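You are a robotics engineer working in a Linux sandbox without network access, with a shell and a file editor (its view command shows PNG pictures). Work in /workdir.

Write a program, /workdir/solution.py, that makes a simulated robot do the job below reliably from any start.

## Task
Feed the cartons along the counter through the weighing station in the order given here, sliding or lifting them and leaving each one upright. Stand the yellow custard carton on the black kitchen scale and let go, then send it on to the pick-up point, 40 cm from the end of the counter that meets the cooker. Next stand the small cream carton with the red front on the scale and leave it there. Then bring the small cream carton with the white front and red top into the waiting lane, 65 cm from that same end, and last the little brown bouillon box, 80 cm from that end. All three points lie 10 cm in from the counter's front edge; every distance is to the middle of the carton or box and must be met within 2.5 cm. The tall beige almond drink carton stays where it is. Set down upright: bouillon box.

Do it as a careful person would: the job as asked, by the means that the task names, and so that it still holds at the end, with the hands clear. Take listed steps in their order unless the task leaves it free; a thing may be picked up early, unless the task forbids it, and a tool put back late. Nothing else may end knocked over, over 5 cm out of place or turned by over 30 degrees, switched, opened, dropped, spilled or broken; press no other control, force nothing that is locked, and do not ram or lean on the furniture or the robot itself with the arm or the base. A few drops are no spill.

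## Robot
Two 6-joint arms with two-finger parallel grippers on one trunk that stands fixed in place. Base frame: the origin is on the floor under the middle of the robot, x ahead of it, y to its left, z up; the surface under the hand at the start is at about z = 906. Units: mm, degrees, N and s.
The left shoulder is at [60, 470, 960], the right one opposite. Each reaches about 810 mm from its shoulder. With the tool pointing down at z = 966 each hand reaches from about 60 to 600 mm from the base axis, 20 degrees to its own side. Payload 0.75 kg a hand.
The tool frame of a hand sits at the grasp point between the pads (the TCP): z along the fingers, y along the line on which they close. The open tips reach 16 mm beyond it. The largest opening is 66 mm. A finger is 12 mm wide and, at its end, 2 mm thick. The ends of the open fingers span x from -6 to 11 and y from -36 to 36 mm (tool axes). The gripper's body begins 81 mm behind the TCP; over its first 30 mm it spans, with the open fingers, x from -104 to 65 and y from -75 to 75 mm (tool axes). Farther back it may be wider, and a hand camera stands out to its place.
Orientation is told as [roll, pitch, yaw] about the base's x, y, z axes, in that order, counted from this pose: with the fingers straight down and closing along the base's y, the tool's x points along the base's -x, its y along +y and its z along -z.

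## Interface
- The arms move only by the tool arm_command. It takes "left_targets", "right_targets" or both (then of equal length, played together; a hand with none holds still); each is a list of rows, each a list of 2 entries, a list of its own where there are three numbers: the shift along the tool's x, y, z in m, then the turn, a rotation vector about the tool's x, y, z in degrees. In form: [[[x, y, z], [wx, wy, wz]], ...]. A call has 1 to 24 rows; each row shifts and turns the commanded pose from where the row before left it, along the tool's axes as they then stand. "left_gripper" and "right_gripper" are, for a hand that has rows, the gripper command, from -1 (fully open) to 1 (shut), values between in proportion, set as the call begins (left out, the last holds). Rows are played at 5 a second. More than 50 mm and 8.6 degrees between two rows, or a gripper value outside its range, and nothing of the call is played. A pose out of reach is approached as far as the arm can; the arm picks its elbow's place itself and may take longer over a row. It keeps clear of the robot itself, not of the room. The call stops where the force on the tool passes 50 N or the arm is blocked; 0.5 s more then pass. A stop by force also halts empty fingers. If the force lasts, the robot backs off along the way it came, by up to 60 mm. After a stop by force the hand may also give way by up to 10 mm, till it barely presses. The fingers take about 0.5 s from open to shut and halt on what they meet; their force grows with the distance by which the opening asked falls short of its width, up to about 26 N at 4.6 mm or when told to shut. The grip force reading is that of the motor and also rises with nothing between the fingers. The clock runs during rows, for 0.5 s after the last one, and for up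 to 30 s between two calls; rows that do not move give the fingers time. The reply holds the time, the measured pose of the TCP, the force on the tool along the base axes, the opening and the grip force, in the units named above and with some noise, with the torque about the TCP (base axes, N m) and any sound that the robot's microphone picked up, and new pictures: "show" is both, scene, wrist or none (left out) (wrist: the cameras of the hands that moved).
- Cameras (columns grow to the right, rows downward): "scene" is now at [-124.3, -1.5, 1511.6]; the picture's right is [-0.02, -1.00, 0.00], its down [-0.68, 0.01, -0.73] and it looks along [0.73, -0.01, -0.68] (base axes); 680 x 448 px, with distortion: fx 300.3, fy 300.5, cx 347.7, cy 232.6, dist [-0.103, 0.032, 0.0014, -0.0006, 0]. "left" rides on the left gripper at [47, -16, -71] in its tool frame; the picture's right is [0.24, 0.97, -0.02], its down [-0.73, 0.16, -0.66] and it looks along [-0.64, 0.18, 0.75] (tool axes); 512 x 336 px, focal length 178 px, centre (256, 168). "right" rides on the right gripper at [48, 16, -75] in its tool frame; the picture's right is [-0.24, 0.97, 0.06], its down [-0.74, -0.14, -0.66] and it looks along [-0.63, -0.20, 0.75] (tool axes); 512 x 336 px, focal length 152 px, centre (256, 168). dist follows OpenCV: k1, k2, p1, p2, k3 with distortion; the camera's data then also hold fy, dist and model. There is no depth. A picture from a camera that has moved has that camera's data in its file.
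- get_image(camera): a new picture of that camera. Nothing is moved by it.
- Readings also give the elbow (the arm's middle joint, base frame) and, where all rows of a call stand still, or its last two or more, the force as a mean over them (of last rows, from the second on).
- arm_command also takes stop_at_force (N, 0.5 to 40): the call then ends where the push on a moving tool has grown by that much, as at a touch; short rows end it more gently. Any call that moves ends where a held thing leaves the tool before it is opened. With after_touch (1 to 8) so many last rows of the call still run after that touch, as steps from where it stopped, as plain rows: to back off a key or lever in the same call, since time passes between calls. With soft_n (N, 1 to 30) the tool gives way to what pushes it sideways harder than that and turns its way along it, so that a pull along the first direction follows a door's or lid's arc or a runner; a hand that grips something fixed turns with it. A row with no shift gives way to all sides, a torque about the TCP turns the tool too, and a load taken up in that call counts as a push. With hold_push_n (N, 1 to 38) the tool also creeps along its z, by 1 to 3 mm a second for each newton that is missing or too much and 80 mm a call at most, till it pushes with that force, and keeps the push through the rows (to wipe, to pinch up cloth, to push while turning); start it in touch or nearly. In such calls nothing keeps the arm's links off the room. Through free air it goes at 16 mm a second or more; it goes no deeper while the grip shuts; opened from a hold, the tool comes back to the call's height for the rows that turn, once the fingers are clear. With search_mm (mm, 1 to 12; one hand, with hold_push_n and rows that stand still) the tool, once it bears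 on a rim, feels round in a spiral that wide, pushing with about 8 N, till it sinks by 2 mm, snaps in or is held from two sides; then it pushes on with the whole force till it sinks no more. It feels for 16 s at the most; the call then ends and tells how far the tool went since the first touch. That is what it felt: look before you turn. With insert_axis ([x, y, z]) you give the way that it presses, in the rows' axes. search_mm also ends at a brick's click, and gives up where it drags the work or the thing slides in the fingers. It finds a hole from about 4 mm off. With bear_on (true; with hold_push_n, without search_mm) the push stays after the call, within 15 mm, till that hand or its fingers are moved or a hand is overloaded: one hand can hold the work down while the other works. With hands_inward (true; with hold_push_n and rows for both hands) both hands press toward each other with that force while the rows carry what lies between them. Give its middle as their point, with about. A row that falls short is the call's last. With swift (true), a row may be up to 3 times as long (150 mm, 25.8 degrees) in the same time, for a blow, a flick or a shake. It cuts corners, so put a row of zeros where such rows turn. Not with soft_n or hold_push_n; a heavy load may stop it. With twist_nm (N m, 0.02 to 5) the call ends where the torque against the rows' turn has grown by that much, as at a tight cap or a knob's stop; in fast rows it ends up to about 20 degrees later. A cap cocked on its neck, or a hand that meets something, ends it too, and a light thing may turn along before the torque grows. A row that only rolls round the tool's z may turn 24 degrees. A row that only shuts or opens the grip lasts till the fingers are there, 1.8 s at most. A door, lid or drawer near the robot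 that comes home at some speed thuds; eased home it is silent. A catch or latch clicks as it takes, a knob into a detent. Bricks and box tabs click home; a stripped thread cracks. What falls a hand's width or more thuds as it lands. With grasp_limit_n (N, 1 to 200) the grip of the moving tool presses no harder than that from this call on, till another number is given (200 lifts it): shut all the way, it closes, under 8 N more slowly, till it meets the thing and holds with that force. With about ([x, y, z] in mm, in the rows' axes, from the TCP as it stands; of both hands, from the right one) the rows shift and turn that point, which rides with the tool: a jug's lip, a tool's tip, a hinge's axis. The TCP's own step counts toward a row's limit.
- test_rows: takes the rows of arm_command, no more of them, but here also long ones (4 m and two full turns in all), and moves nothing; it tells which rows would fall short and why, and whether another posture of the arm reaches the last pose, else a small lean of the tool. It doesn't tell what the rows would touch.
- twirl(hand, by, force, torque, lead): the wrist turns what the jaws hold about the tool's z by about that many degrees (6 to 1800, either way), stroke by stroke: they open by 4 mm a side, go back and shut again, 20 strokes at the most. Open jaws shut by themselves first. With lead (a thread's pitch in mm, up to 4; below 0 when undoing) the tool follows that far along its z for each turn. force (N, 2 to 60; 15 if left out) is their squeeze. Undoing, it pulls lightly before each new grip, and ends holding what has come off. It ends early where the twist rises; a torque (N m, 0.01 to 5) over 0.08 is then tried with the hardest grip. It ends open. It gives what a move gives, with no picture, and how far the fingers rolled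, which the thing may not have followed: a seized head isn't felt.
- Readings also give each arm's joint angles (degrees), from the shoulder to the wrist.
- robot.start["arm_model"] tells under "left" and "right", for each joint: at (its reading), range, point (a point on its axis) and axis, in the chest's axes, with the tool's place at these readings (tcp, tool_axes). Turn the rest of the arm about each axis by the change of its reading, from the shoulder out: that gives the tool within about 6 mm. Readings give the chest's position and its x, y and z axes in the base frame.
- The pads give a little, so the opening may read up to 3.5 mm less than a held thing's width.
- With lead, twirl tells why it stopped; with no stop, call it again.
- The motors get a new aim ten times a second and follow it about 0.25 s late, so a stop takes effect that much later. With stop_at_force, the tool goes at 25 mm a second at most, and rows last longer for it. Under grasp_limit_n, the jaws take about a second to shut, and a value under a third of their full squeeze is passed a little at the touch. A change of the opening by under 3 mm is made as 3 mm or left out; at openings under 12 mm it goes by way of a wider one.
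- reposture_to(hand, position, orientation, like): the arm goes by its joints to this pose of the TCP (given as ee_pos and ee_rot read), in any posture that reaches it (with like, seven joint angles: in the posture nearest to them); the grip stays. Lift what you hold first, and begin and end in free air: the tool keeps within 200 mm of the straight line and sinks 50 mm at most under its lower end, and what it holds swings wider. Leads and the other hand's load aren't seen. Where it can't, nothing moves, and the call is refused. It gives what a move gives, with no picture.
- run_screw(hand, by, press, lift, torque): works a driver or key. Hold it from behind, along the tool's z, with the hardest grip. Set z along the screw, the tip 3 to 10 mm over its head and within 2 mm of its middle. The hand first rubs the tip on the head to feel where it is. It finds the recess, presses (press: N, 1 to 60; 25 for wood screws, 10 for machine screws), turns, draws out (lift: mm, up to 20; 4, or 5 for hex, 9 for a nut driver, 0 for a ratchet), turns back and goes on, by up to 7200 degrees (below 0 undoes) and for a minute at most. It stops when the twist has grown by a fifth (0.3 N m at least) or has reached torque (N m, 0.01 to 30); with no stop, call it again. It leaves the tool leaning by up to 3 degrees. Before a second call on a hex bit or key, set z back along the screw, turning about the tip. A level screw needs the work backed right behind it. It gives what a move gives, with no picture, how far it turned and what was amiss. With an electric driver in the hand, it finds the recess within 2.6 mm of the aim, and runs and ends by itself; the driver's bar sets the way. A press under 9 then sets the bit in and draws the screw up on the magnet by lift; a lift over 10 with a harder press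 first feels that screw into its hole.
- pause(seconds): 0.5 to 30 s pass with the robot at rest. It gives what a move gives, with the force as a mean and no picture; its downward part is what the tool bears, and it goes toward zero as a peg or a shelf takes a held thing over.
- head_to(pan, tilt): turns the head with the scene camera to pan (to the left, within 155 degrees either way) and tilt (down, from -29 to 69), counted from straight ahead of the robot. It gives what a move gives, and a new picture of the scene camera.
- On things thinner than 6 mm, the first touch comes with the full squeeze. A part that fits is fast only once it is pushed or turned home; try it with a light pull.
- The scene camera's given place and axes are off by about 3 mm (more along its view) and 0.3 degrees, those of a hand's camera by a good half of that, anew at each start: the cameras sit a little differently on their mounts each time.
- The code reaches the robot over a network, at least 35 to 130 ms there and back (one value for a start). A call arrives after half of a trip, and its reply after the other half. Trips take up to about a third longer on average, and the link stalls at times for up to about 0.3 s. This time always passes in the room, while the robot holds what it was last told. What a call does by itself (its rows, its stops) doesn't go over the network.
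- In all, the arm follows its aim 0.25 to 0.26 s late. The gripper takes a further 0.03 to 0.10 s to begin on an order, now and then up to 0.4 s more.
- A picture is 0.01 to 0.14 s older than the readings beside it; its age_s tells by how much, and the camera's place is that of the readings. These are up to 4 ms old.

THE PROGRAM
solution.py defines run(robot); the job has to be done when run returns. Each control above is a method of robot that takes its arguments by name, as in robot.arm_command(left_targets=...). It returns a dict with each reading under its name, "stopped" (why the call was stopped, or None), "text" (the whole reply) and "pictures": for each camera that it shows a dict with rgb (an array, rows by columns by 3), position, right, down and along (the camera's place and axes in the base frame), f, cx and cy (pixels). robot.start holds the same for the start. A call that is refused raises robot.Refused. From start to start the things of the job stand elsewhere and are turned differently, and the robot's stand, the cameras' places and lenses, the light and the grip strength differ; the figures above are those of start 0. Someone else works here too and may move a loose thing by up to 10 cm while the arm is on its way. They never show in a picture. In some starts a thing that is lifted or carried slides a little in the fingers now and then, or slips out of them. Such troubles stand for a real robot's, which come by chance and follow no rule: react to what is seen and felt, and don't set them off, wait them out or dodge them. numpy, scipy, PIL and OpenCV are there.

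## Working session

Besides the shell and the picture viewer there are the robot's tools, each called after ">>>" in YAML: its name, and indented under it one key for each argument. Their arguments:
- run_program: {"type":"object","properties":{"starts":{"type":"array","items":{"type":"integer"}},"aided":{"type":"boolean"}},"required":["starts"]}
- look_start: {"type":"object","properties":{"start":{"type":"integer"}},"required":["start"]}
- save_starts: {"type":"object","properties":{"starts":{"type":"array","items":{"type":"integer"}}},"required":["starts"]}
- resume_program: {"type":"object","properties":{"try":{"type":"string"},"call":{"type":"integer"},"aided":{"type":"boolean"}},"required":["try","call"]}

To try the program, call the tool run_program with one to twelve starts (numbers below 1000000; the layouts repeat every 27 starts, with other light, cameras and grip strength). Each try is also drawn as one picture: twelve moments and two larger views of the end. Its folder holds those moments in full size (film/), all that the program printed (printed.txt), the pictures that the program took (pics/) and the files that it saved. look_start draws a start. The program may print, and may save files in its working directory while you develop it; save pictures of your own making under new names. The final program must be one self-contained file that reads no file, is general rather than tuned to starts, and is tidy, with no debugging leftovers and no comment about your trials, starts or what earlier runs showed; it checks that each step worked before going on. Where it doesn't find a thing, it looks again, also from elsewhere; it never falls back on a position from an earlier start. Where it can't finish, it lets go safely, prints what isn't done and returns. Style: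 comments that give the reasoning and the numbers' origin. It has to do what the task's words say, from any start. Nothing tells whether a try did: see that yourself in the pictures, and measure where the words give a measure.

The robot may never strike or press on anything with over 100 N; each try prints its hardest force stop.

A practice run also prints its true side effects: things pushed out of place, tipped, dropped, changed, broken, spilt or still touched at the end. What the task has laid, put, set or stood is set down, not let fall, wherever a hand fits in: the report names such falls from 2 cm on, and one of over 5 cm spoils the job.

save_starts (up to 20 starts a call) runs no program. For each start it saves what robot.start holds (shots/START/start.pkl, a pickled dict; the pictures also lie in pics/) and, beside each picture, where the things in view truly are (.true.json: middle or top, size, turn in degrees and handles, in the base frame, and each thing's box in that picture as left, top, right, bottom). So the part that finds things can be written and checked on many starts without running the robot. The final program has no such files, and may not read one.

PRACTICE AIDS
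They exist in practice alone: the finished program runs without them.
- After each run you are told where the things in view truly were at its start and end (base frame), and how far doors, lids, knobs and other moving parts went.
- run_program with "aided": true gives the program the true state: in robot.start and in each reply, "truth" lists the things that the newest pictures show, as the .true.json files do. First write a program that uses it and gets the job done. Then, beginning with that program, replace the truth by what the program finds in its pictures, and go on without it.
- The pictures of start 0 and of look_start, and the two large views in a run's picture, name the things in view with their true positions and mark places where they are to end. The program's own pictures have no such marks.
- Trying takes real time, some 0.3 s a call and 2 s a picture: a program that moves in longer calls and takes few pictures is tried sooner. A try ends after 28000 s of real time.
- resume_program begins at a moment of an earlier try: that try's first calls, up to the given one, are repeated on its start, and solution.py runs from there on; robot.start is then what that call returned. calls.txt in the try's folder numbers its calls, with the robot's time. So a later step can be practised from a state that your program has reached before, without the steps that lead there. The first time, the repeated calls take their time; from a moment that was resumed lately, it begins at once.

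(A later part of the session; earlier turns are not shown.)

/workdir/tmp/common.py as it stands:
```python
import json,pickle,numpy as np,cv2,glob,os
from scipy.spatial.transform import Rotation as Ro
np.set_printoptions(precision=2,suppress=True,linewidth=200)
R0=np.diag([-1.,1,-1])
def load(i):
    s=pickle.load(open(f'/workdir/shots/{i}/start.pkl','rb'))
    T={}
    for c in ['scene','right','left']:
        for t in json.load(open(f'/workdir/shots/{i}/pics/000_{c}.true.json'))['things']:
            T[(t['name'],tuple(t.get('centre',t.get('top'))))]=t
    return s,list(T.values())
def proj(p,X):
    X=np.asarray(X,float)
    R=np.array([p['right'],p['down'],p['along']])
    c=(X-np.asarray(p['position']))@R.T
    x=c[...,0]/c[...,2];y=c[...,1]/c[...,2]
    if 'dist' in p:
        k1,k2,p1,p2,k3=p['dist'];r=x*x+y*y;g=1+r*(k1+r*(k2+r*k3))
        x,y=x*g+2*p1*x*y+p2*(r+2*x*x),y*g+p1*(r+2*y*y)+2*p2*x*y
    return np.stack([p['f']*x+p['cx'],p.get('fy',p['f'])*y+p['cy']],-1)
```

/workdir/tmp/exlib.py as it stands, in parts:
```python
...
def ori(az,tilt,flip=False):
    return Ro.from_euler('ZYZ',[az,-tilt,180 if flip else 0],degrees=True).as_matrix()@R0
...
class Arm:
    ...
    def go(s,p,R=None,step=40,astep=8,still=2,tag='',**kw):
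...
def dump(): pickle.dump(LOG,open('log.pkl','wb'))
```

View /workdir/tmp/r.png

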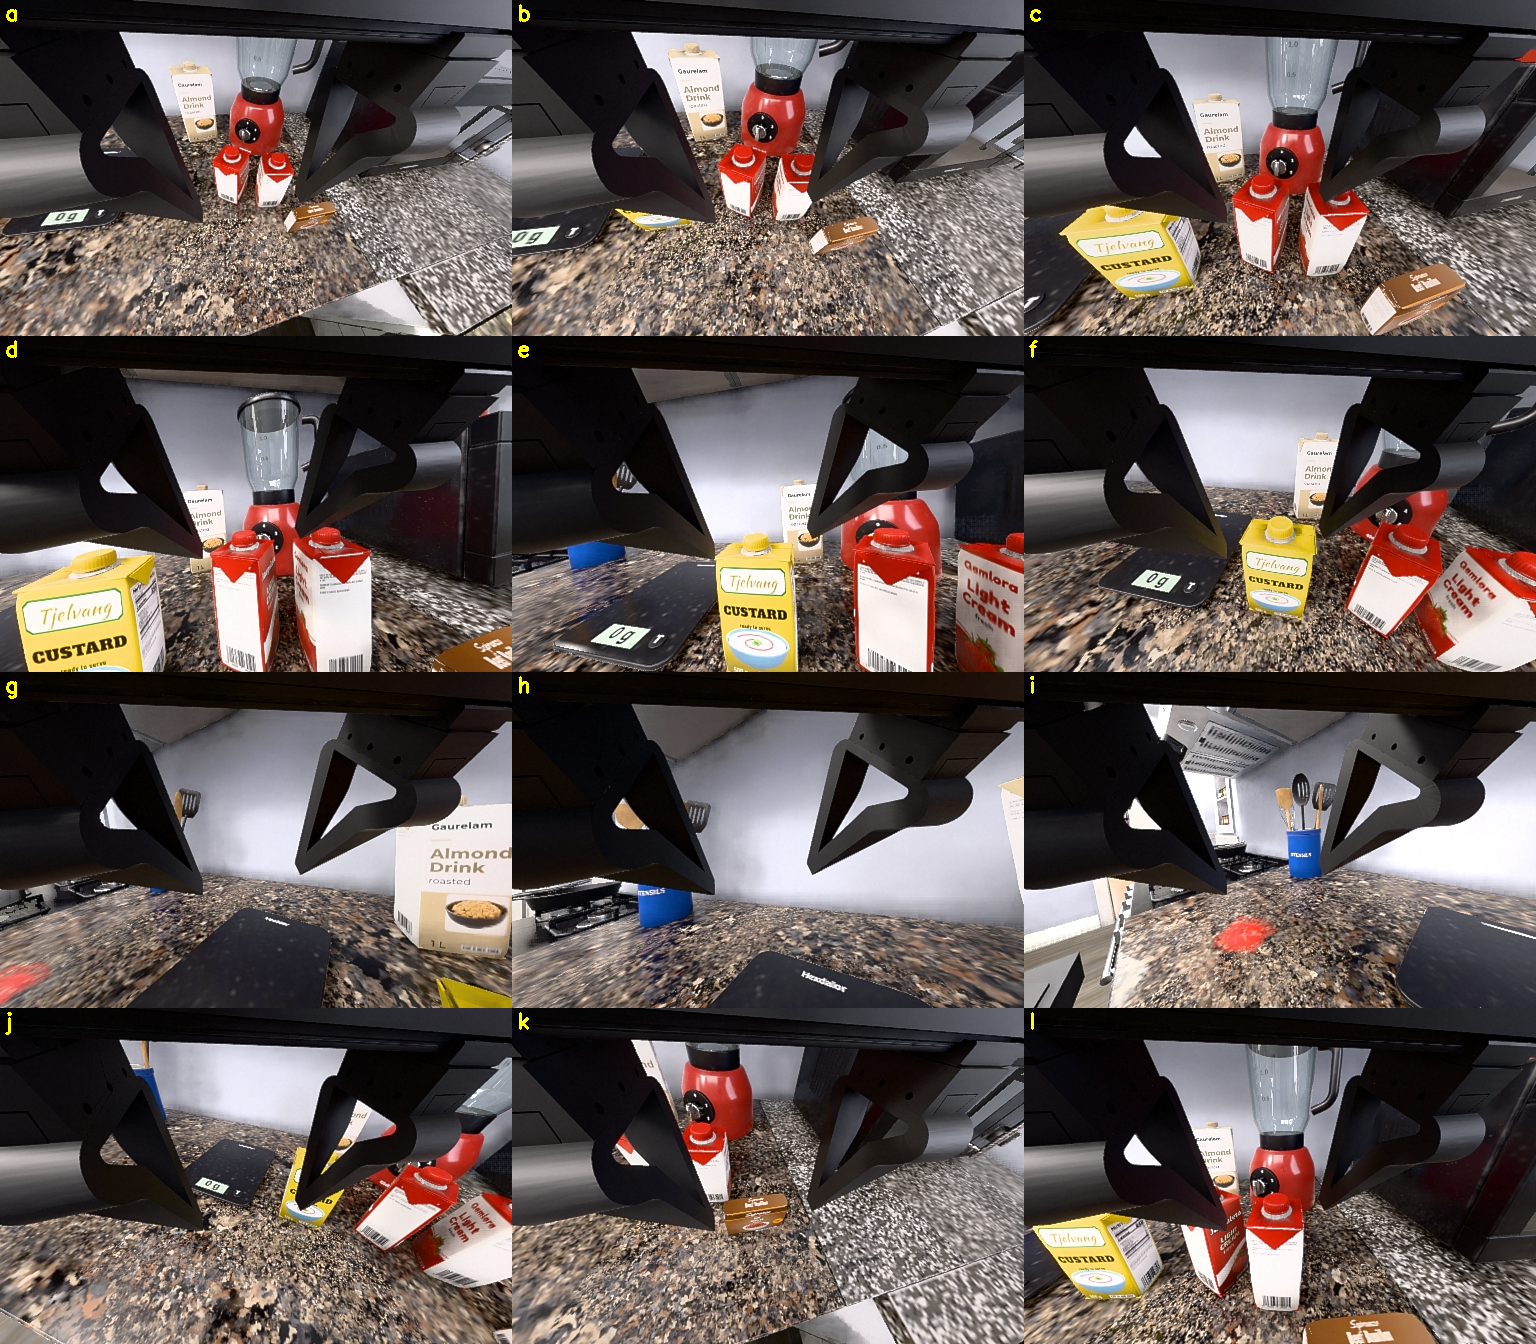

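```bash
cd /workdir; python3 - <<'E'
import pickle,cv2,numpy as np
L=dict(pickle.load(open('runs/005_start0/log.pkl','rb')))
f=lambda t,x0,y0,x1,y1:cv2.resize(L[t]['pictures']['right']['rgb'][::-1,::-1,::-1][y0:y1,x0:x1],None,fx=4,fy=4,interpolation=cv2.INTER_CUBIC)
a=f('d',0,180,400,336);b=f('f',112,160,512,336)
s=cv2.resize(L['head']['pictures']['scene']['rgb'][170:270,200:467,::-1],(1600,600),interpolation=cv2.INTER_CUBIC)
cv2.imwrite('tmp/r.png',np.vstack([a,b,s]))
E
```

```text
(no output)
```

View /workdir/tmp/r.png

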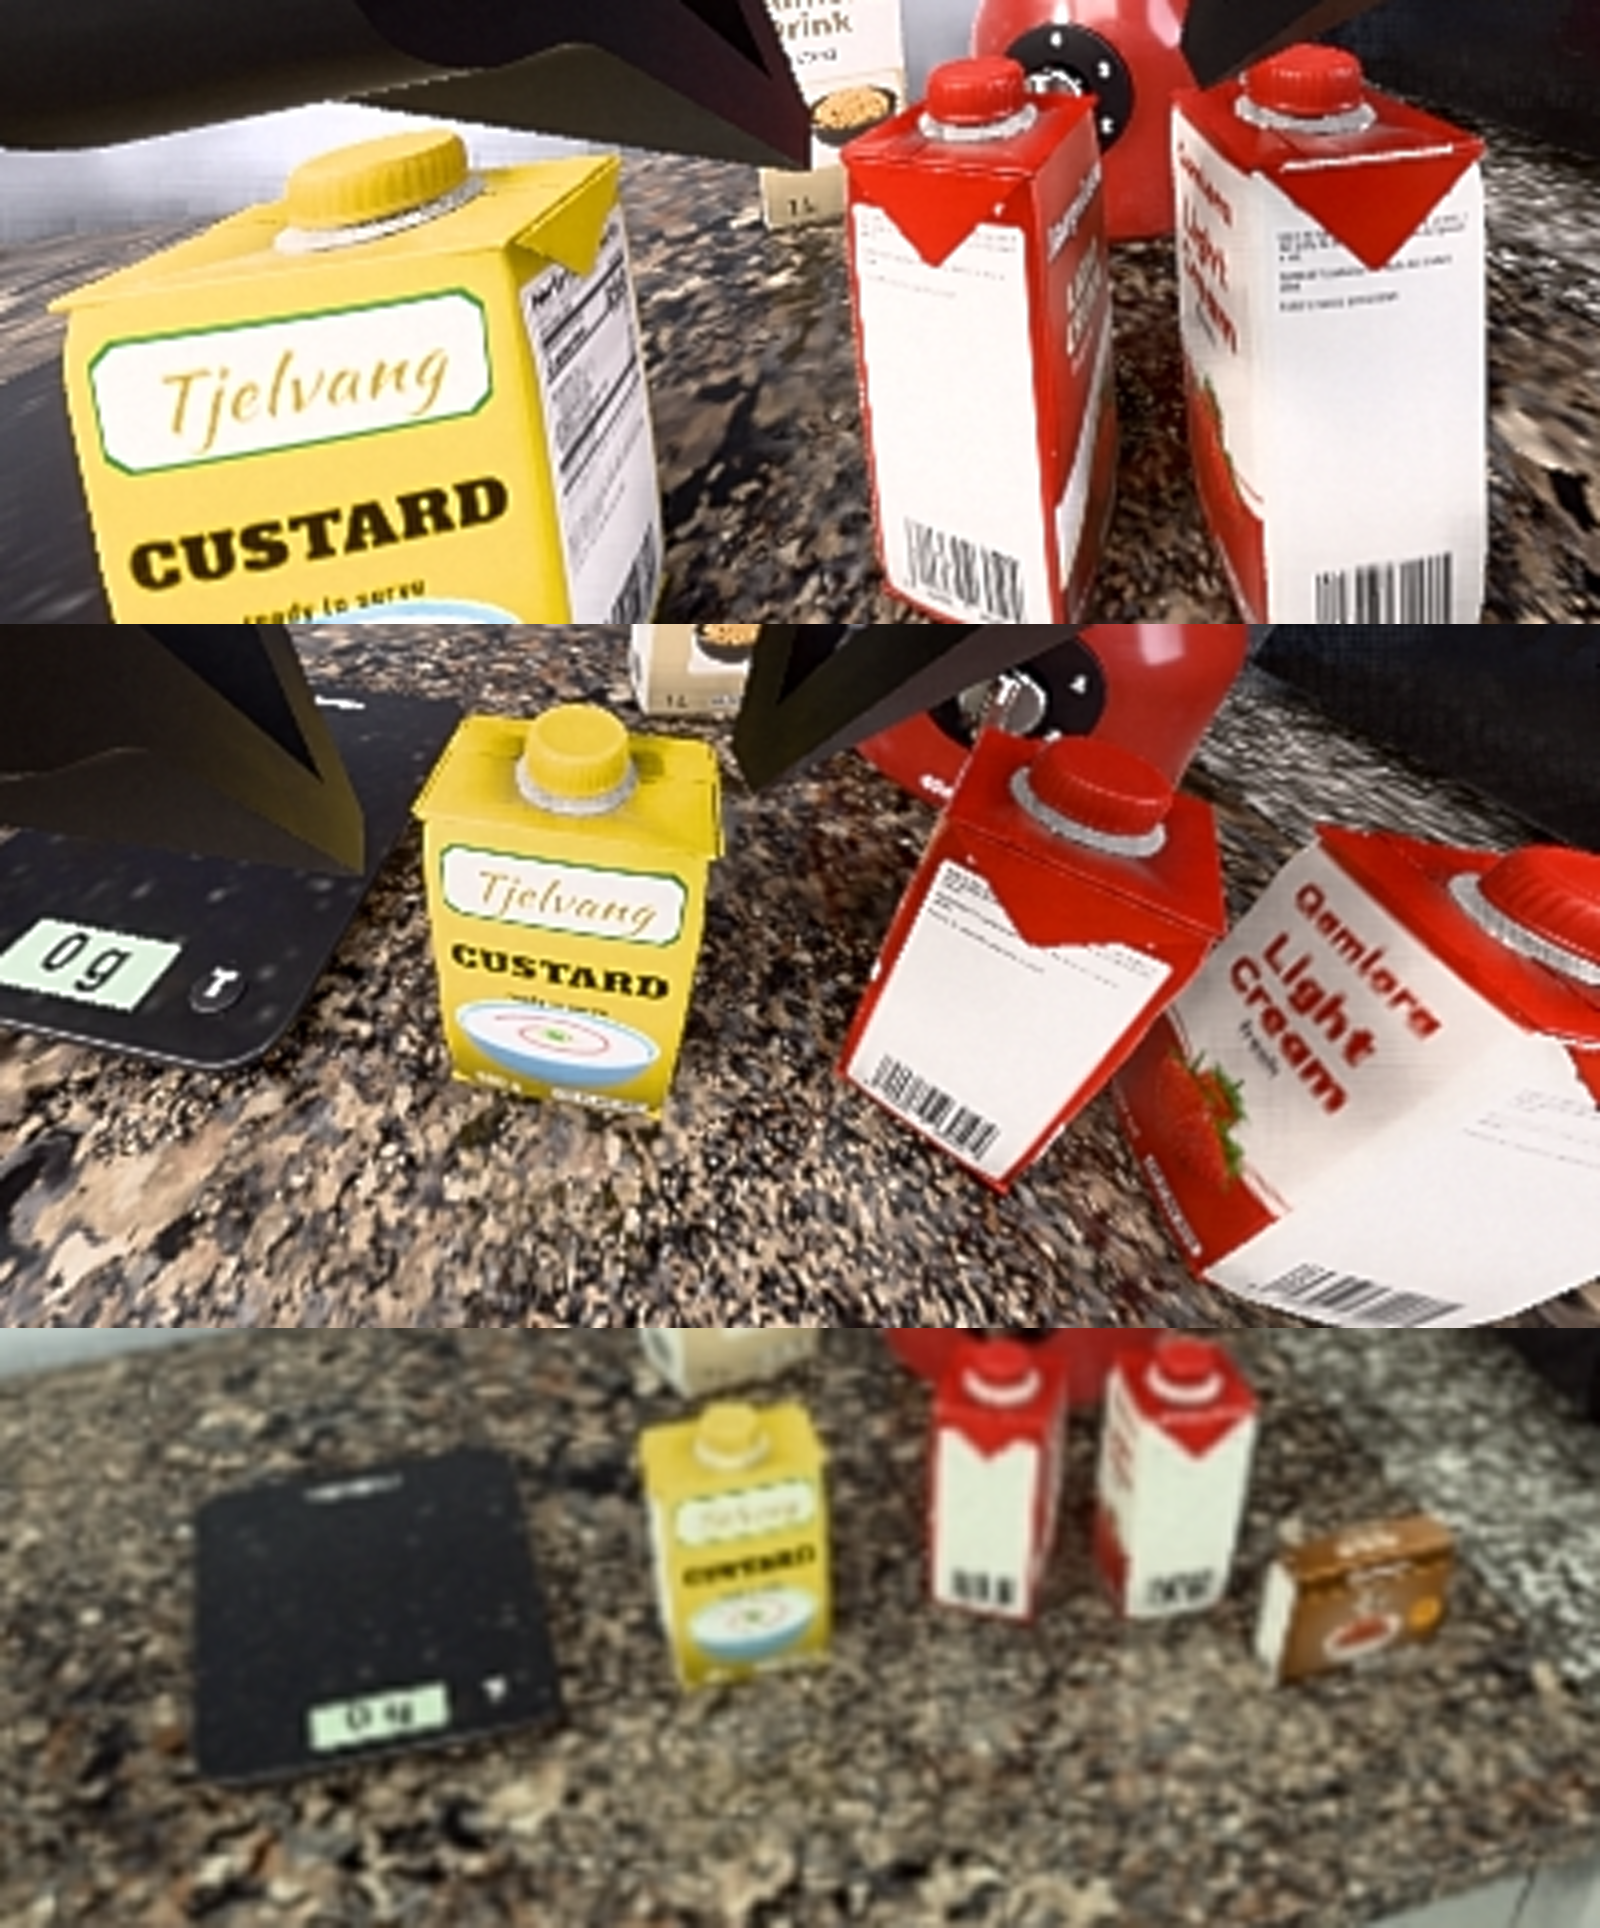

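```bash
cd /workdir; cat > tmp/reg0.py <<'E'
import sys; sys.path.insert(0,'tmp')
from common import *
from scipy.optimize import least_squares
L=pickle.load(open('runs/005_start0/log.pkl','rb'));D=dict(L)
Z=906.
def plane(p,x0,x1,y0,y1,res,z,blur=0):
    ss=2
    X,Y=np.meshgrid(np.arange(x0,x1,res/ss)-res/4,np.arange(y0,y1,res/ss)-res/4,indexing='ij')
    P=np.stack([X,Y,X*0+z],-1)
    uv=proj(p,P).astype(np.float32)
    g=np.log(cv2.cvtColor(p['rgb'],cv2.COLOR_RGB2GRAY).astype(np.float32)+15)
    im=cv2.remap(g,uv[...,0],uv[...,1],cv2.INTER_LINEAR)
    h,w=g.shape
    ok=((P-p['position'])@p['along']>20)&(uv[...,0]>1)&(uv[...,0]<w-2)&(uv[...,1]>1)&(uv[...,1]<h-2)
    im=cv2.resize(im,None,fx=1/ss,fy=1/ss,interpolation=cv2.INTER_AREA);ok=cv2.resize(ok.astype(np.float32),None,fx=1/ss,fy=1/ss,interpolation=cv2.INTER_AREA)>.99
    im=cv2.GaussianBlur(im,(0,0),blur or .5)-cv2.GaussianBlur(im,(0,0),6)
    return im,ok
def moved(p,x):
    q=dict(p);R=Ro.from_rotvec(x[3:]).as_matrix()
    q['position']=p['position']+x[:3]
    for k in('right','down','along'):q[k]=R@p[k]
    return q
def register(p,S,okS,box,res):
    x=np.zeros(6)
    for it,sr in enumerate([24,8,4]):
        q=moved(p,x);W,ok=plane(q,*box,res,Z,1.2)
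        P=[];U=[];h=10
        for i in range(h+sr,W.shape[0]-h-sr,7):
            for j in range(h+sr,W.shape[1]-h-sr,7):
                c=np.array([box[0]+i*res,box[2]+j*res,Z])
                if not ok[i-h:i+h+1,j-h:j+h+1].all() or np.linalg.norm(c-q['position'])>450: continue
                m=cv2.matchTemplate(S[i-h-sr:i+h+sr+1,j-h-sr:j+h+sr+1],W[i-h:i+h+1,j-h:j+h+1],cv2.TM_CCOEFF_NORMED)
                _,v,_,(b,a)=cv2.minMaxLoc(m)
                if v>.6 and 0<a<2*sr and 0<b<2*sr:
                    da=.5*(m[a-1,b]-m[a+1,b])/(m[a-1,b]-2*v+m[a+1,b]);db=.5*(m[a,b-1]-m[a,b+1])/(m[a,b-1]-2*v+m[a,b+1])
                    P.append(c+[(a+da-sr)*res,(b+db-sr)*res,0]);U.append(proj(q,c))
        P=np.array(P);U=np.array(U)
        if len(P)<8: return None,len(P),0
        f=lambda x:np.r_[(proj(moved(p,x),P)-U).ravel(),x[:3]/20]
        for sc in (8,3,1): x=least_squares(f,x,loss='cauchy',f_scale=sc,x_scale=[1,1,1,.005,.005,.005]).x
        e=np.linalg.norm(proj(moved(p,x),P)-U,axis=1)
    return x,(e<1.5).sum(),np.median(e)
if __name__=='__main__':
  box=(200,900,-800,520);res=2.
  S,okS=plane(D['head']['pictures']['scene'],*box,res,Z)
  for t,r in L:
    if 'right' in r['pictures']:
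        p=r['pictures']['right'];x,n,e=register(p,S,okS,box,res)
        if x is None: print(t,n);continue
        R=Ro.from_euler('xyz',r['right_ee_rot'],degrees=True).as_matrix()@R0
        tcp=np.array(r['right_ee_pos']);d=x[:3]+(Ro.from_rotvec(x[3:]).as_matrix()-np.eye(3))@(tcp-p['position'])
        print(t,n,round(e,2),'cam d',x[:3],'rot',np.degrees(x[3:]),'tool rot',R.T@np.degrees(x[3:]),'tcp d',d,'tool',R.T@d)
E
time python3 tmp/reg0.py
```

```text
start 441 0.14 cam d [-1.48 -0.4   7.17] rot [-2.6   0.83 -0.41] tool rot [2.6  0.83 0.43] tcp d [-2.68 -4.13  7.27] tool [ 2.75 -4.14 -7.24]
park 318 0.09 cam d [-5.12  0.29  7.8 ] rot [-1.52  1.93 -0.42] tool rot [2.09 1.28 0.43] tcp d [-7.86 -1.99  7.3 ] tool [ 6.69 -4.47 -7.38]
a 435 0.15 cam d [-2.   -0.73  6.13] rot [-2.72 -0.26 -0.35] tool rot [ 2.72 -0.27  0.34] tcp d [-1.77 -4.5   7.22] tool [ 1.74 -4.51 -7.22]
b 359 0.18 cam d [-1.42 -1.11  5.8 ] rot [-2.75  0.07 -0.09] tool rot [2.75 0.06 0.06] tcp d [-1.54 -4.69  6.58] tool [ 1.44 -4.67 -6.62]
c 180 0.28 cam d [-2.47 -2.03  4.95] rot [-2.74 -0.14 -0.06] tool rot [ 2.61 -0.15 -0.82] tcp d [-2.36 -4.65  5.99] tool [ 0.31 -4.73 -6.37]
d 100 0.47 cam d [-4.1  -4.03  3.73] rot [-2.47 -0.85  0.14] tool rot [ 1.67 -0.86 -1.82] tcp d [-3.81 -4.56  5.74] tool [-1.26 -4.63 -6.72]
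e 139 0.76 cam d [  8.65  -9.47 -17.79] rot [-2.32 -2.83  0.34] tool rot [ 2.   -1.88 -2.44] tcp d [  9.35  -9.6  -14.02] tool [  6.01 -12.08  13.93]
f 201 0.38 cam d [-2.07 -2.04  4.2 ] rot [-2.56 -0.64 -0.1 ] tool rot [ 2.5   0.27 -0.8 ] tcp d [-1.48 -4.5   4.67] tool [ 1.16 -3.76 -5.36]
g 424 0.18 cam d [-2.05 -4.19  1.28] rot [-2.31 -0.73  0.29] tool rot [ 1.41  0.91 -1.78] tcp d [-2.03 -4.58  0.52] tool [ 2.87 -2.23 -3.49]
h 455 0.18 cam d [-3.75 -2.66  0.4 ] rot [-2.47 -0.61 -0.04] tool rot [ 1.36  1.12 -1.83] tcp d [-3.68 -2.88 -0.71] tool [ 3.31  0.16 -3.36]
i 533 0.12 cam d [-2.19 -4.    1.38] rot [-1.86 -1.44 -0.24] tool rot [ 1.72  0.88 -1.36] tcp d [-1.44 -4.84  0.68] tool [ 3.03 -1.2  -3.92]
j 376 0.31 cam d [-0.32 -1.07  5.24] rot [-2.48 -0.9  -0.09] tool rot [ 2.58  0.48 -0.33] tcp d [ 0.72 -3.99  5.58] tool [ 0.51 -3.9  -5.67]
k 463 0.19 cam d [-1.82 -1.58  6.82] rot [-2.71  0.93  0.23] tool rot [ 2.71  0.93 -0.22] tcp d [-2.95 -4.89  6.87] tool [ 2.98 -4.89 -6.86]
l 201 0.27 cam d [-4.78 -3.05  4.03] rot [-2.64  0.26  0.31] tool rot [ 2.08  0.7  -1.51] tcp d [-4.95 -4.49  3.81] tool [ 3.08 -3.6  -6.06]
real	0m6.605s
user	0m6.367s
sys	0m0.523s
```

```bash
cd /workdir; cat tmp/exlib.py > solution.py; cat >> solution.py <<'E'
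def run(robot):
    a=Arm(robot,'right')
    r=robot.head_to(pan=-15,tilt=40);cam=r['pictures']['scene']['position']
    P=np.array([200,-20,1230.]);d=P+[0,-80,0]-cam;d/=np.linalg.norm(d)
    z=np.array([-d[1],d[0],0]);z/=np.linalg.norm(z)
    a.go([250,-200,1230],ori(70,60))
    a.go(P,np.array([np.cross(-d,z),-d,z]).T,show='scene',tag='side')
    a.go(P,np.array([d,np.cross(z,d),z]).T,show='scene',tag='top')
    a.go([250,-200,1230],ori(70,60))
    a.go([400,-180,1100],ori(0,55),show='both',tag='pre')
    # readings are about (+3,+4.5,-4) from the truth here; roll error -2.4 about x
    R=Ro.from_euler('x',2.4,degrees=True).as_matrix()@ori(0,55)
    def exact(p,tag,**kw):
        a.go(p+off,R,step=15,tag=tag,**kw)
        for k in range(3):
            e=p-np.array(a.last['right_ee_pos'])
            if np.abs(e).max()<1.2: break
            a.go(a.p+e,tag=tag+'c',**kw)
        off[:]=a.p-p
        a.go(a.p,show='both',tag=tag+'_',still=0)
    off=np.zeros(3)
    g=np.array([496+3,-180+4.5,1043-4.])
    exact(g+[-40,0,25],'near')
    exact(g,'at')
    a.go(a.p,tag='shut',right_gripper=1,grasp_limit_n=20,still=6,show='both')
    a.go(a.p+[0,0,20],step=5,tag='lift1',show='both')
    a.go(a.p+[0,0,20],step=5,tag='lift2',show='both')
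    print([t for t in a.last['truth'] if t['name']=='custard carton'])
    R=Ro.from_euler('z',40,degrees=True).as_matrix()@R
    a.go([575,-30,a.p[2]],R,step=15,astep=4,tag='carry',show='both')
    print([t for t in a.last['truth'] if t['name']=='custard carton'])
    for k in range(8):
        a.go(a.p+[0,0,-4],step=4,tag='down%d'%k,show='scene')
        print([t for t in a.last['truth'] if t['name']=='custard carton'])
    a.go(a.p,tag='open',right_gripper=-1,still=4,show='both')
    a.go(a.p+[-30,-25,40],step=15,tag='back',show='both')
    dump()
E
```

```text
(no output)
```

>>> run_program:
  starts: [0]
  aided: true

```text
start 0: the program ran to its end; ended at 45 s after 25 calls; force stops 0; side effects: none; picture: runs/006_start0/film.png
truly, at the start (base frame, mm): custard carton middle [501.0, -180.0, 972.0], turned -93.0 degrees; kitchen scale pan top [598.0, -10.0, 923.0], turned -94.0 degrees; counter worktop top [573.0, -10.0, 906.0], turned -90.0 degrees; light cream carton middle [506.0, -311.0, 972.0], turned -34.0 degrees; light cream carton middle [479.0, -391.0, 972.0], turned -8.0 degrees; bouillon box middle [397.0, -451.0, 941.0], turned -90.0 degrees; lid middle [479.0, -391.0, 1036.0], turned -8.0 degrees; lid middle [506.0, -311.0, 1036.0], turned -34.0 degrees; saucepan lid middle [412.0, 700.0, 1041.0], turned 0.0 degrees; lid middle [501.0, -180.0, 1036.0], turned -93.0 degrees; saucepan middle [496.0, 700.0, 974.0], turned 0.0 degrees; blender speed dial middle [625.0, -361.0, 990.0], turned to 0.0 degrees (shut 0.0, open 120.0); cooker oven dial middle [249.0, 619.0, 828.0], turned to 0.0 degrees (shut 0.0, open 260.0); blender jug middle [688.0, -434.0, 1158.0], turned -124.0 degrees; blender lid middle [702.0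, -413.0, 1268.0], turned -124.0 degrees; wooden spatula middle [699.0, 417.0, 1063.0], turned 159.0 degrees
truly, at the end (base frame, mm): custard carton middle [505.0, -157.0, 972.0], turned -76.0 degrees; kitchen scale pan top [598.0, -10.0, 923.0], turned -94.0 degrees; counter worktop top [573.0, -10.0, 906.0], turned -90.0 degrees; light cream carton middle [506.0, -311.0, 972.0], turned -34.0 degrees; light cream carton middle [479.0, -391.0, 972.0], turned -8.0 degrees; bouillon box middle [397.0, -451.0, 941.0], turned -90.0 degrees; lid middle [505.0, -157.0, 1037.0], turned -76.0 degrees; kitchen scale tare button middle [491.0, -58.0, 925.0], slid to -0.0 (shut 0.0, open 2.0); kitchen scale middle [580.0, -9.0, 914.0], turned -94.0 degrees; lid middle [749.0, -243.0, 1106.0], turned -79.0 degrees; blender speed dial middle [625.0, -361.0, 990.0], turned to 0.0 degrees (shut 0.0, open 120.0); saucepan lid middle [412.0, 700.0, 1041.0], turned 0.0 degrees; almond drink carton middle [749.0, -243.0, 1007.0], turned -79.0 degrees; saucepan middle [496.0, 700.0, 974.0], turned 0.0 degrees; cooker oven dial middle [249.0, 619.0, 828.0], turned to 0.0 degrees (shut 0.0, open 260.0); blender jug middle [688.0, -434.0, 1158.0], turned -124.0 degrees
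truly, parts that move: blender speed dial turns from 0 (shut) to 120 (open) degrees: 0 at the start, 0 to 0 on the way, 0 at the end; cooker oven dial turns from 0 (shut) to 260 (open) degrees: 0 at the start, 0 to 0 on the way, 0 at the end; kitchen scale tare button slides from 0 (shut) to 2 (open) mm: -0 at the start, -0 to -0 on the way, -0 at the end; cooker front right knob turns from 0 (shut) to 160 (open) degrees: 0 at the start, 0 to 0 on the way, 0 at the end
8.1] rerr [ -0.6   3.4 -24.1] F [5.7, 5.0, 6.2] q [43.7, 16.4, 0.0, 80.6, -32.4, 38.8, 47.1] gap 0.0 7.7 None
[{'name': 'custard carton', 'centre': [515.0, -155.0, 972.0], 'size': [75.0, 47.0, 133.0], 'yaw': -76.0, 'tilt': 0, 'foot_top_z': [905.0, 1039.0]}]
down2 t=35.3 cmd [ 575.   -30.  1085.4] err [-49.  -87.3 -18.7] rerr [ -0.6   3.5 -24.2] F [5.4, 5.5, 6.4] q [43.7, 16.4, 0.0, 81.4, -33.0, 38.2, 47.9] gap 0.0 8.0 None
[{'name': 'custard carton', 'centre': [515.0, -155.0, 972.0], 'size': [75.0, 47.0, 133.0], 'yaw': -76.0, 'tilt': 0, 'foot_top_z': [905.0, 1039.0]}]
down3 t=36.5 cmd [ 575.   -30.  1081.4] err [-49.1 -87.3 -17.6] rerr [ -0.5   3.3 -24.2] F [4.9, 4.5, 5.5] q [43.7, 16.4, 0.0, 82.0, -33.5, 37.5, 48.4] gap 0.0 7.9 None
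[{'name': 'custard carton', 'centre': [515.0, -155.0, 972.0], 'size': [75.0, 47.0, 133.0], 'yaw': -76.0, 'tilt': 0, 'foot_top_z': [905.0, 1039.0]}]
down4 t=37.7 cmd [ 575.   -30.  1077.4] err [-49.4 -87.4 -16.6] rerr [ -0.4   3.3 -24.2] F [4.5, 4.7, 6.3] q [43.7, 16.4, 0.0, 82.7, -34.1, 36.9, 49.2] gap 0.0 7.9 None
[{'name': 'custard carton', 'centre': [515.0, -155.0, 972.0], 'size': [75.0, 47.0, 133.0], 'yaw': -76.0, 'tilt': 0, 'foot_top_z': [905.0, 1039.0]}]
down5 t=38.9 cmd [ 575.   -30.  1073.4] err [-49.3 -87.6 -14.7] rerr [ -0.3   3.2 -24.3] F [4.5, 2.3, 6.5] q [43.7, 16.4, 0.0, 83.1, -34.6, 36.4, 49.9] gap 0.0 8.0 None
[{'name': 'custard carton', 'centre': [515.0, -155.0, 972.0], 'size': [75.0, 47.0, 133.0], 'yaw': -76.0, 'tilt': 0, 'foot_top_z': [905.0, 1039.0]}]
down6 t=40.1 cmd [ 575.   -30.  1069.4] err [-50.1 -87.5 -14.1] rerr [ -0.2   3.2 -24.2] F [3.6, 2.5, 7.4] q [43.8, 16.4, 0.0, 83.8, -35.3, 35.8, 50.7] gap 0.0 7.9 None
[{'name': 'custard carton', 'centre': [515.0, -155.0, 972.0], 'size': [75.0, 47.0, 133.0], 'yaw': -76.0, 'tilt': 0, 'foot_top_z': [905.0, 1039.0]}]
down7 t=41.3 cmd [ 575.   -30.  1065.4] err [-50.1 -87.4 -12.2] rerr [ -0.1   3.1 -24.2] F [2.4, 2.2, 6.7] q [43.8, 16.4, 0.0, 84.3, -35.8, 35.3, 51.3] gap 0.0 8.1 None
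[{'name': 'custard carton', 'centre': [515.0, -155.0, 972.0], 'size': [75.0, 47.0, 133.0], 'yaw': -76.0, 'tilt': 0, 'foot_top_z': [905.0, 1039.0]}]
open t=43.2 cmd [ 575.   -30.  1065.4] err [-50.6 -87.8 -14.4] rerr [ -0.1   3.2 -24.3] F [0.6, 1.2, 5.3] q [43.8, 16.4, 0.0, 84.7, -36.1, 35.1, 51.8] gap 65.9 0.1 None
back t=45.0 cmd [ 545.   -55.  1105.4] err [-52.7 -69.4 -29.7] rerr [ -1.2   4.  -24.2] F [12.8, 13.4, 2.1] q [46.2, 10.8, 0.0, 87.2, -34.6, 40.0, 50.5] gap 65.9 0.0 None
```

```bash
cd /workdir; head -20 runs/006_start0/printed.txt | cut -c1-330
python3 - <<'E'
import pickle,cv2,numpy as np
L=dict(pickle.load(open('runs/006_start0/log.pkl','rb')))
print(L['carry']['text'][:300])
w=lambda t:cv2.resize(L[t]['pictures']['right']['rgb'][::-1,::-1,::-1][100:336,100:412],(520,393),interpolation=cv2.INTER_CUBIC)
g=lambda im:(255*(im/255.)**.55).astype(np.uint8)
s=lambda t:g(cv2.resize(L[t]['pictures']['scene']['rgb'][130:330,200:590,::-1],(780,400),interpolation=cv2.INTER_CUBIC))
cv2.imwrite('tmp/r.png',np.vstack([np.hstack([s('side'),s('top')]),np.hstack([w(t) for t in('near_','at_','shut')]),np.hstack([w(t) for t in('lift1','lift2','carry')])]))
E
```

```text
 t=4.6 cmd [ 250. -200. 1230.] err [ 2.3  0.5 -2. ] rerr [-0.8  0.  -0.5] F [5.7, 3.4, 10.3] q [39.9, -33.4, 0.0, 106.5, 30.8, 55.5, -35.1] gap 65.9 0.1 None
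side t=7.3 cmd [ 200.  -20. 1230.] err [ 0.7 -0.5 -2.1] rerr [-0.5 -0.5 -0.2] F [-2.6, -5.8, 0.5] q [69.9, -16.1, 0.0, 112.9, 134.4, 9.1, -94.9] gap 65.9 0.1 None
top t=10.3 cmd [ 200.  -20. 1230.] err [-1.5 -0.2 -4.8] rerr [-0.6  3.4  0.4] F [-0.9, -11.0, -4.6] q [70.0, -16.1, 0.0, 112.7, 127.3, 8.6, -174.0] gap 65.9 0.1 None
 t=13.2 cmd [ 250. -200. 1230.] err [  3.2   2.1 -12. ] rerr [-0.8  4.1  0.6] F [-0.8, 2.0, -9.7] q [37.7, -32.1, 0.0, 107.0, 35.1, 57.9, -36.7] gap 65.9 0.0 None
pre t=16.0 cmd [ 400. -180. 1100.] err [ -8.3  -0.1 -14.9] rerr [0.2 3.8 0.3] F [-5.3, -12.6, -5.9] q [58.7, -3.2, 0.0, 103.3, -50.5, 59.1, 77.5] gap 65.9 0.0 None
near t=18.0 cmd [ 459.  -175.5 1064. ] err [-12.2   0.8 -18.4] rerr [-0.3  4.   0.3] F [-9.7, -10.9, -2.3] q [51.4, 4.5, 0.0, 101.6, -51.9, 48.7, 79.1] gap 65.9 0.1 None
nearc t=19.2 cmd [ 471.2 -176.3 1082.4] err [-11.7   1.8 -18.5] rerr [0.1 3.7 0.5] F [-10.5, -11.9, -6.1] q [49.9, 5.0, 0.0, 97.4, -49.1, 49.5, 74.4] gap 65.9 0.0 None
near_ t=20.0 cmd [ 471.2 -176.3 1082.4] err [-11.7   1.8 -18.5] rerr [0.1 3.7 0.5] F [-9.8, -11.2, -5.5] q [49.9, 5.0, 0.0, 97.4, -49.1, 49.5, 74.4] gap 65.9 0.1 None
at t=21.8 cmd [ 511.2 -176.3 1057.4] err [-12.5   0.8 -17.8] rerr [-0.1  3.5  0.3] F [-11.7, -10.7, 0.4] q [45.6, 10.8, 0.0, 94.5, -50.1, 44.7, 74.0] gap 65.9 0.0 None
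at_ t=22.6 cmd [ 511.2 -176.3 1057.4] err [-12.5   0.8 -17.8] rerr [-0.1  3.5  0.3] F [-11.0, -10.0, 0.0] q [45.6, 10.8, 0.0, 94.5, -50.1, 44.7, 74.0] gap 65.9 0.1 None
shut t=25.8 cmd [ 511.2 -176.3 1057.4] err [-10.2  -0.1 -16.7] rerr [-0.   3.3  0.3] F [-7.8, -8.7, 0.8] q [45.4, 10.9, 0.0, 94.3, -50.2, 44.5, 73.8] gap 24.8 17.3 None
lift1 t=27.6 cmd [ 511.2 -176.3 1077.4] err [-11.3   0.8 -31.8] rerr [-0.4  5.  -0. ] F [-11.0, -12.9, -11.8] q [45.4, 11.2, 0.0, 92.1, -46.8, 46.8, 70.4] gap 24.8 17.6 None
lift2 t=29.4 cmd [ 511.2 -176.3 1097.4] err [ -9.3   3.3 -34.6] rerr [-0.6  5.2  0.1] F [-9.8, -10.8, -12.4] q [45.4, 11.1, 0.0, 88.7, -44.3, 49.3, 66.7] gap 24.8 17.5 None
[{'name': 'custard carton', 'centre': [499.0, -172.0, 993.0], 'size': [75.0, 47.0, 133.0], 'yaw': -93.0, 'tilt': 2, 'foot_top_z': [926.0, 1061.0]}]
carry t=31.7 cmd [ 575.   -30.  1097.4] err [-49.1 -86.1 -22.8] rerr [ -0.9   3.7 -24. ] F [-1.4, -1.3, 0.0] q [43.7, 16.4, 0.0, 79.8, -31.3, 39.6, 45.7] gap 0.0 7.6 stopped in row 5 (right hand): the held thing left the tool; the commanded pose is now the measured one
[{'name': 'custard carton', 'centre': [515.0, -155.0, 972.0], 'size': [75.0, 47.0, 133.0], 'yaw': -76.0, 'tilt': 0, 'foot_top_z': [905.0, 1039.0]}]
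down0 t=32.9 cmd [ 575.   -30.  1093.4] err [-48.7 -86.7 -20.1] rerr [ -0.8   3.5 -24.2] F [7.6, 7.1, 6.2] q [43.7, 16.4, 0.0, 80.1, -32.0, 39.4, 46.5] gap 0.0 7.5 None
[{'name': 'custard carton', 'centre': [515.0, -155.0, 972.0], 'size': [75.0, 47.0, 133.0], 'yaw': -76.0, 'tilt': 0, 'foot_top_z': [905.0, 1039.0]}]
down1 t=34.1 cmd [ 575.   -30.  1089.4] err [-48.3 -86.6 -18.1] rerr [ -0.6   3.4 -24.1] F [5.7, 5.0, 6.2] q [43.7, 16.4, 0.0, 80.6, -32.4, 38.8, 47.1] gap 0.0 7.7 None
[{'name': 'custard carton', 'centre': [515.0, -155.0, 972.0], 'size': [75.0, 47.0, 133.0], 'yaw': -76.0, 'tilt': 0, 'foot_top_z': [905.0, 1039.0]}]
time: 31.7
left_ee_pos: [300.4, 469.8, 1157.9]
left_ee_rot: [0.1, 0.4, 0.1]
left_wrist_force: [-0.4, 0.5, -2.2]
left_torque: [0.0, -0.26, -0.01]
left_finger_gap: 65.9
left_grasp_force: 0.1
left_joint angles: [0.1, -19.3, 0.0, 90.9, -0.1, 108.9, 0.1]
left_elbow: [17.1, 470.2, 1263.0]
right_ee_pos: [5
```

View /workdir/tmp/r.png

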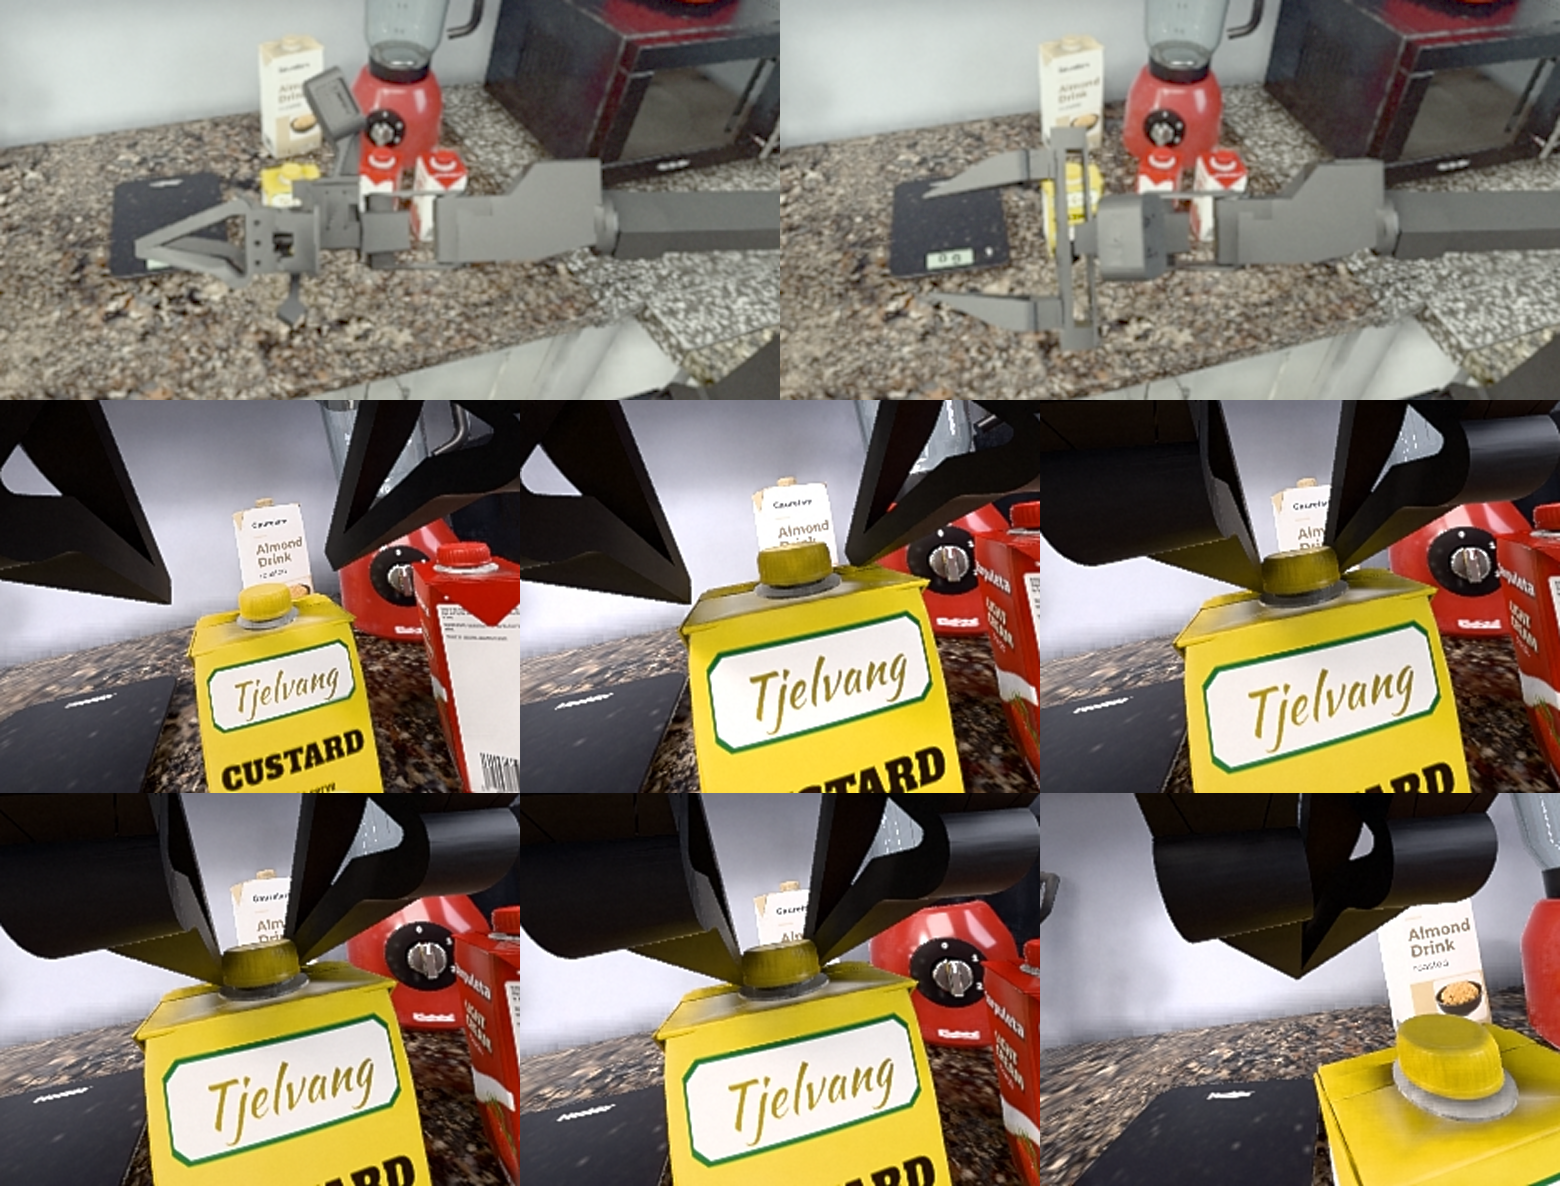

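```bash
cd /workdir; cat > tmp/fit0.py <<'E'
import sys; sys.path.insert(0,'tmp')
from reg0 import *
L6=dict(pickle.load(open('runs/006_start0/log.pkl','rb')))
print([ (k,v) for k,v in L6['top'].items() if k not in L6['side']], L6['top']['text'][-250:])
print([ (k,v) for k,v in L6['carry'].items() if k not in L6['side']], L6['carry']['text'][-250:])
am=D['start']['arm_model']['right'];ch=np.array(D['start']['chest position'])
J=[0,1,3,4,5,6]
def fk(q):
    R=np.eye(3);t=np.zeros(3);ax=[];pt=[]
    for j in J:
        a=np.array(am['axis'][j]);a/=np.linalg.norm(a);p=np.array(am['point'][j])
        ax.append(R@a);pt.append(R@p+t+ch)
        Rj=Ro.from_rotvec(a*np.radians(q[j]-am['at'][j])).as_matrix()
        t=t+R@(p-Rj@p);R=R@Rj
    return R@np.array(am['tcp'])+t+ch,R@np.array(am['tool_axes']).T,np.array(ax),np.array(pt)
box=(200,900,-800,520);res=2.
S,okS=plane(D['head']['pictures']['scene'],*box,res,Z)
A=[];b=[];names=[]
for t,r in L:
    if 'right' in r['pictures'] and t not in 'de':
        p=r['pictures']['right'];x,n,e=register(p,S,okS,box,res)
        tcp,R,ax,pt=fk(r['right_joint angles'])
        #print(t,tcp-r['right_ee_pos'])
        c=p['position']
        Jm=np.array([np.r_[np.cross(a,c-o),a*200] for a,o in zip(ax,pt)]).T*np.radians(1)
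        com=(tcp+pt[4])/2
        tau=np.array([a@np.cross(com-o,[0,0,-1.]) for a,o in zip(ax,pt)])/300
        F=np.array(r['right_wrist_force']);Tq=np.array(r['right_torque'])
        mt=np.array([a@(np.cross(tcp-o,F)/1000+Tq) for a,o in zip(ax,pt)])
        G=np.array([np.r_[e,0,0,0] for e in np.eye(3)]+[np.r_[np.cross(e,c-[-124,0,1511]),e*200]*np.radians(1) for e in np.eye(3)]).T
        C=np.array([np.r_[e,0,0,0] for e in R.T]+[np.r_[0,0,0,e*200]*np.radians(1) for e in R.T]).T
        A.append(np.hstack([Jm,Jm*tau,G,C]));b.append(np.r_[x[:3],x[3:]*200]);names.append(t)
A=np.vstack(A);b=np.concatenate(b)
for sg in (1e-3,1):
    sig=np.r_[[3]*6,[sg]*6,3,3,3,.3,.3,.3,2,2,2,.2,.2,.2]
    x=np.linalg.lstsq(np.vstack([A/.7,np.diag(1/sig)]),np.r_[b/.7,0*sig],rcond=None)[0]
    print(x.reshape(-1,6));print(np.hstack([(b-A@x).reshape(-1,6)]).round(1).T)
E
python3 tmp/fit0.py
```

```text
[('right hand out of reach, approached as far as the arm can', 'row 12 (row 12: joint 6 at its end (1 is at the shoulder); short by 2.0 mm and 4.0 degrees)')] nd (1 is at the shoulder); short by 2.0 mm and 4.0 degrees)
right joints allow a turn about the tool's z of: [350.0, 0.0]
chest position: [0.1, -0.1, 960.1]
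chest axes: [[1.0, 0.0, 0.0], [0.0, 1.0, 0.0], [0.0, 0.0, 1.0]]
head pan, tilt: [-15.0, 39.9]
[('stopped in row 5 (right hand)', 'the held thing left the tool; the commanded pose is now the measured one')] : [130.0, -220.0]
chest position: [0.1, -0.1, 960.1]
chest axes: [[1.0, 0.0, 0.0], [0.0, 1.0, 0.0], [0.0, 0.0, 1.0]]
head pan, tilt: [-15.0, 39.9]
stopped in row 5 (right hand): the held thing left the tool; the commanded pose is now the measured one
[[ 0.29  0.18 -0.31 -2.24  1.16  0.06]
 [-0.   -0.    0.   -0.   -0.    0.  ]
 [-0.18  2.65  1.39 -0.14  0.08  0.07]
 [ 1.34 -0.34 -4.29  0.12 -0.06  0.01]]
[[ 0.7 -0.7 -0.8  0.2  0.1  0.   0.9  0.1 -0.9  0.5  0.6 -0.8]
 [ 0.5 -0.2  0.2  0.1 -0.3  0.2 -1.   0.2 -0.1  0.9  0.2 -0.5]
 [ 0.4 -0.5  0.7  0.4 -0.  -0.2 -0.4  0.3  0.   0.4 -0.1 -0.6]
 [-0.3 -0.3 -0.3 -0.2 -0.2  0.   0.6  0.   0.5 -0.3 -0.4 -0.1]
 [ 0.5 -0.6 -0.3  0.3 -0.   0.   0.   0.2  0.1  0.8  0.5 -0.8]
 [ 0.   0.2  0.  -0.1 -0.1 -0.1  0.7 -0.   0.  -0.1  0.1  0. ]]
[[ 0.28  0.18 -0.71 -2.22  1.18  0.06]
 [-0.   -0.02  0.41 -0.   -0.54 -0.  ]
 [-0.33  2.76  1.07 -0.16  0.07  0.06]
 [ 1.03 -0.26 -4.29  0.11 -0.04  0.01]]
[[ 0.7 -0.7 -0.8  0.2  0.1  0.   1.   0.1 -0.9  0.5  0.6 -0.8]
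 [ 0.5 -0.3  0.2  0.1 -0.2  0.2 -1.   0.2 -0.2  0.9  0.2 -0.5]
 [ 0.3 -0.6  0.6  0.3  0.1 -0.2 -0.4  0.2  0.   0.3 -0.1 -0.4]
 [-0.3 -0.3 -0.3 -0.2 -0.2  0.   0.5 -0.   0.5 -0.3 -0.4 -0.1]
 [ 0.5 -0.5 -0.3  0.2 -0.   0.   0.1  0.3  0.1  0.7  0.4 -0.8]
 [ 0.   0.2  0.  -0.  -0.1 -0.1  0.7 -0.   0.  -0.1  0.1  0. ]]
```

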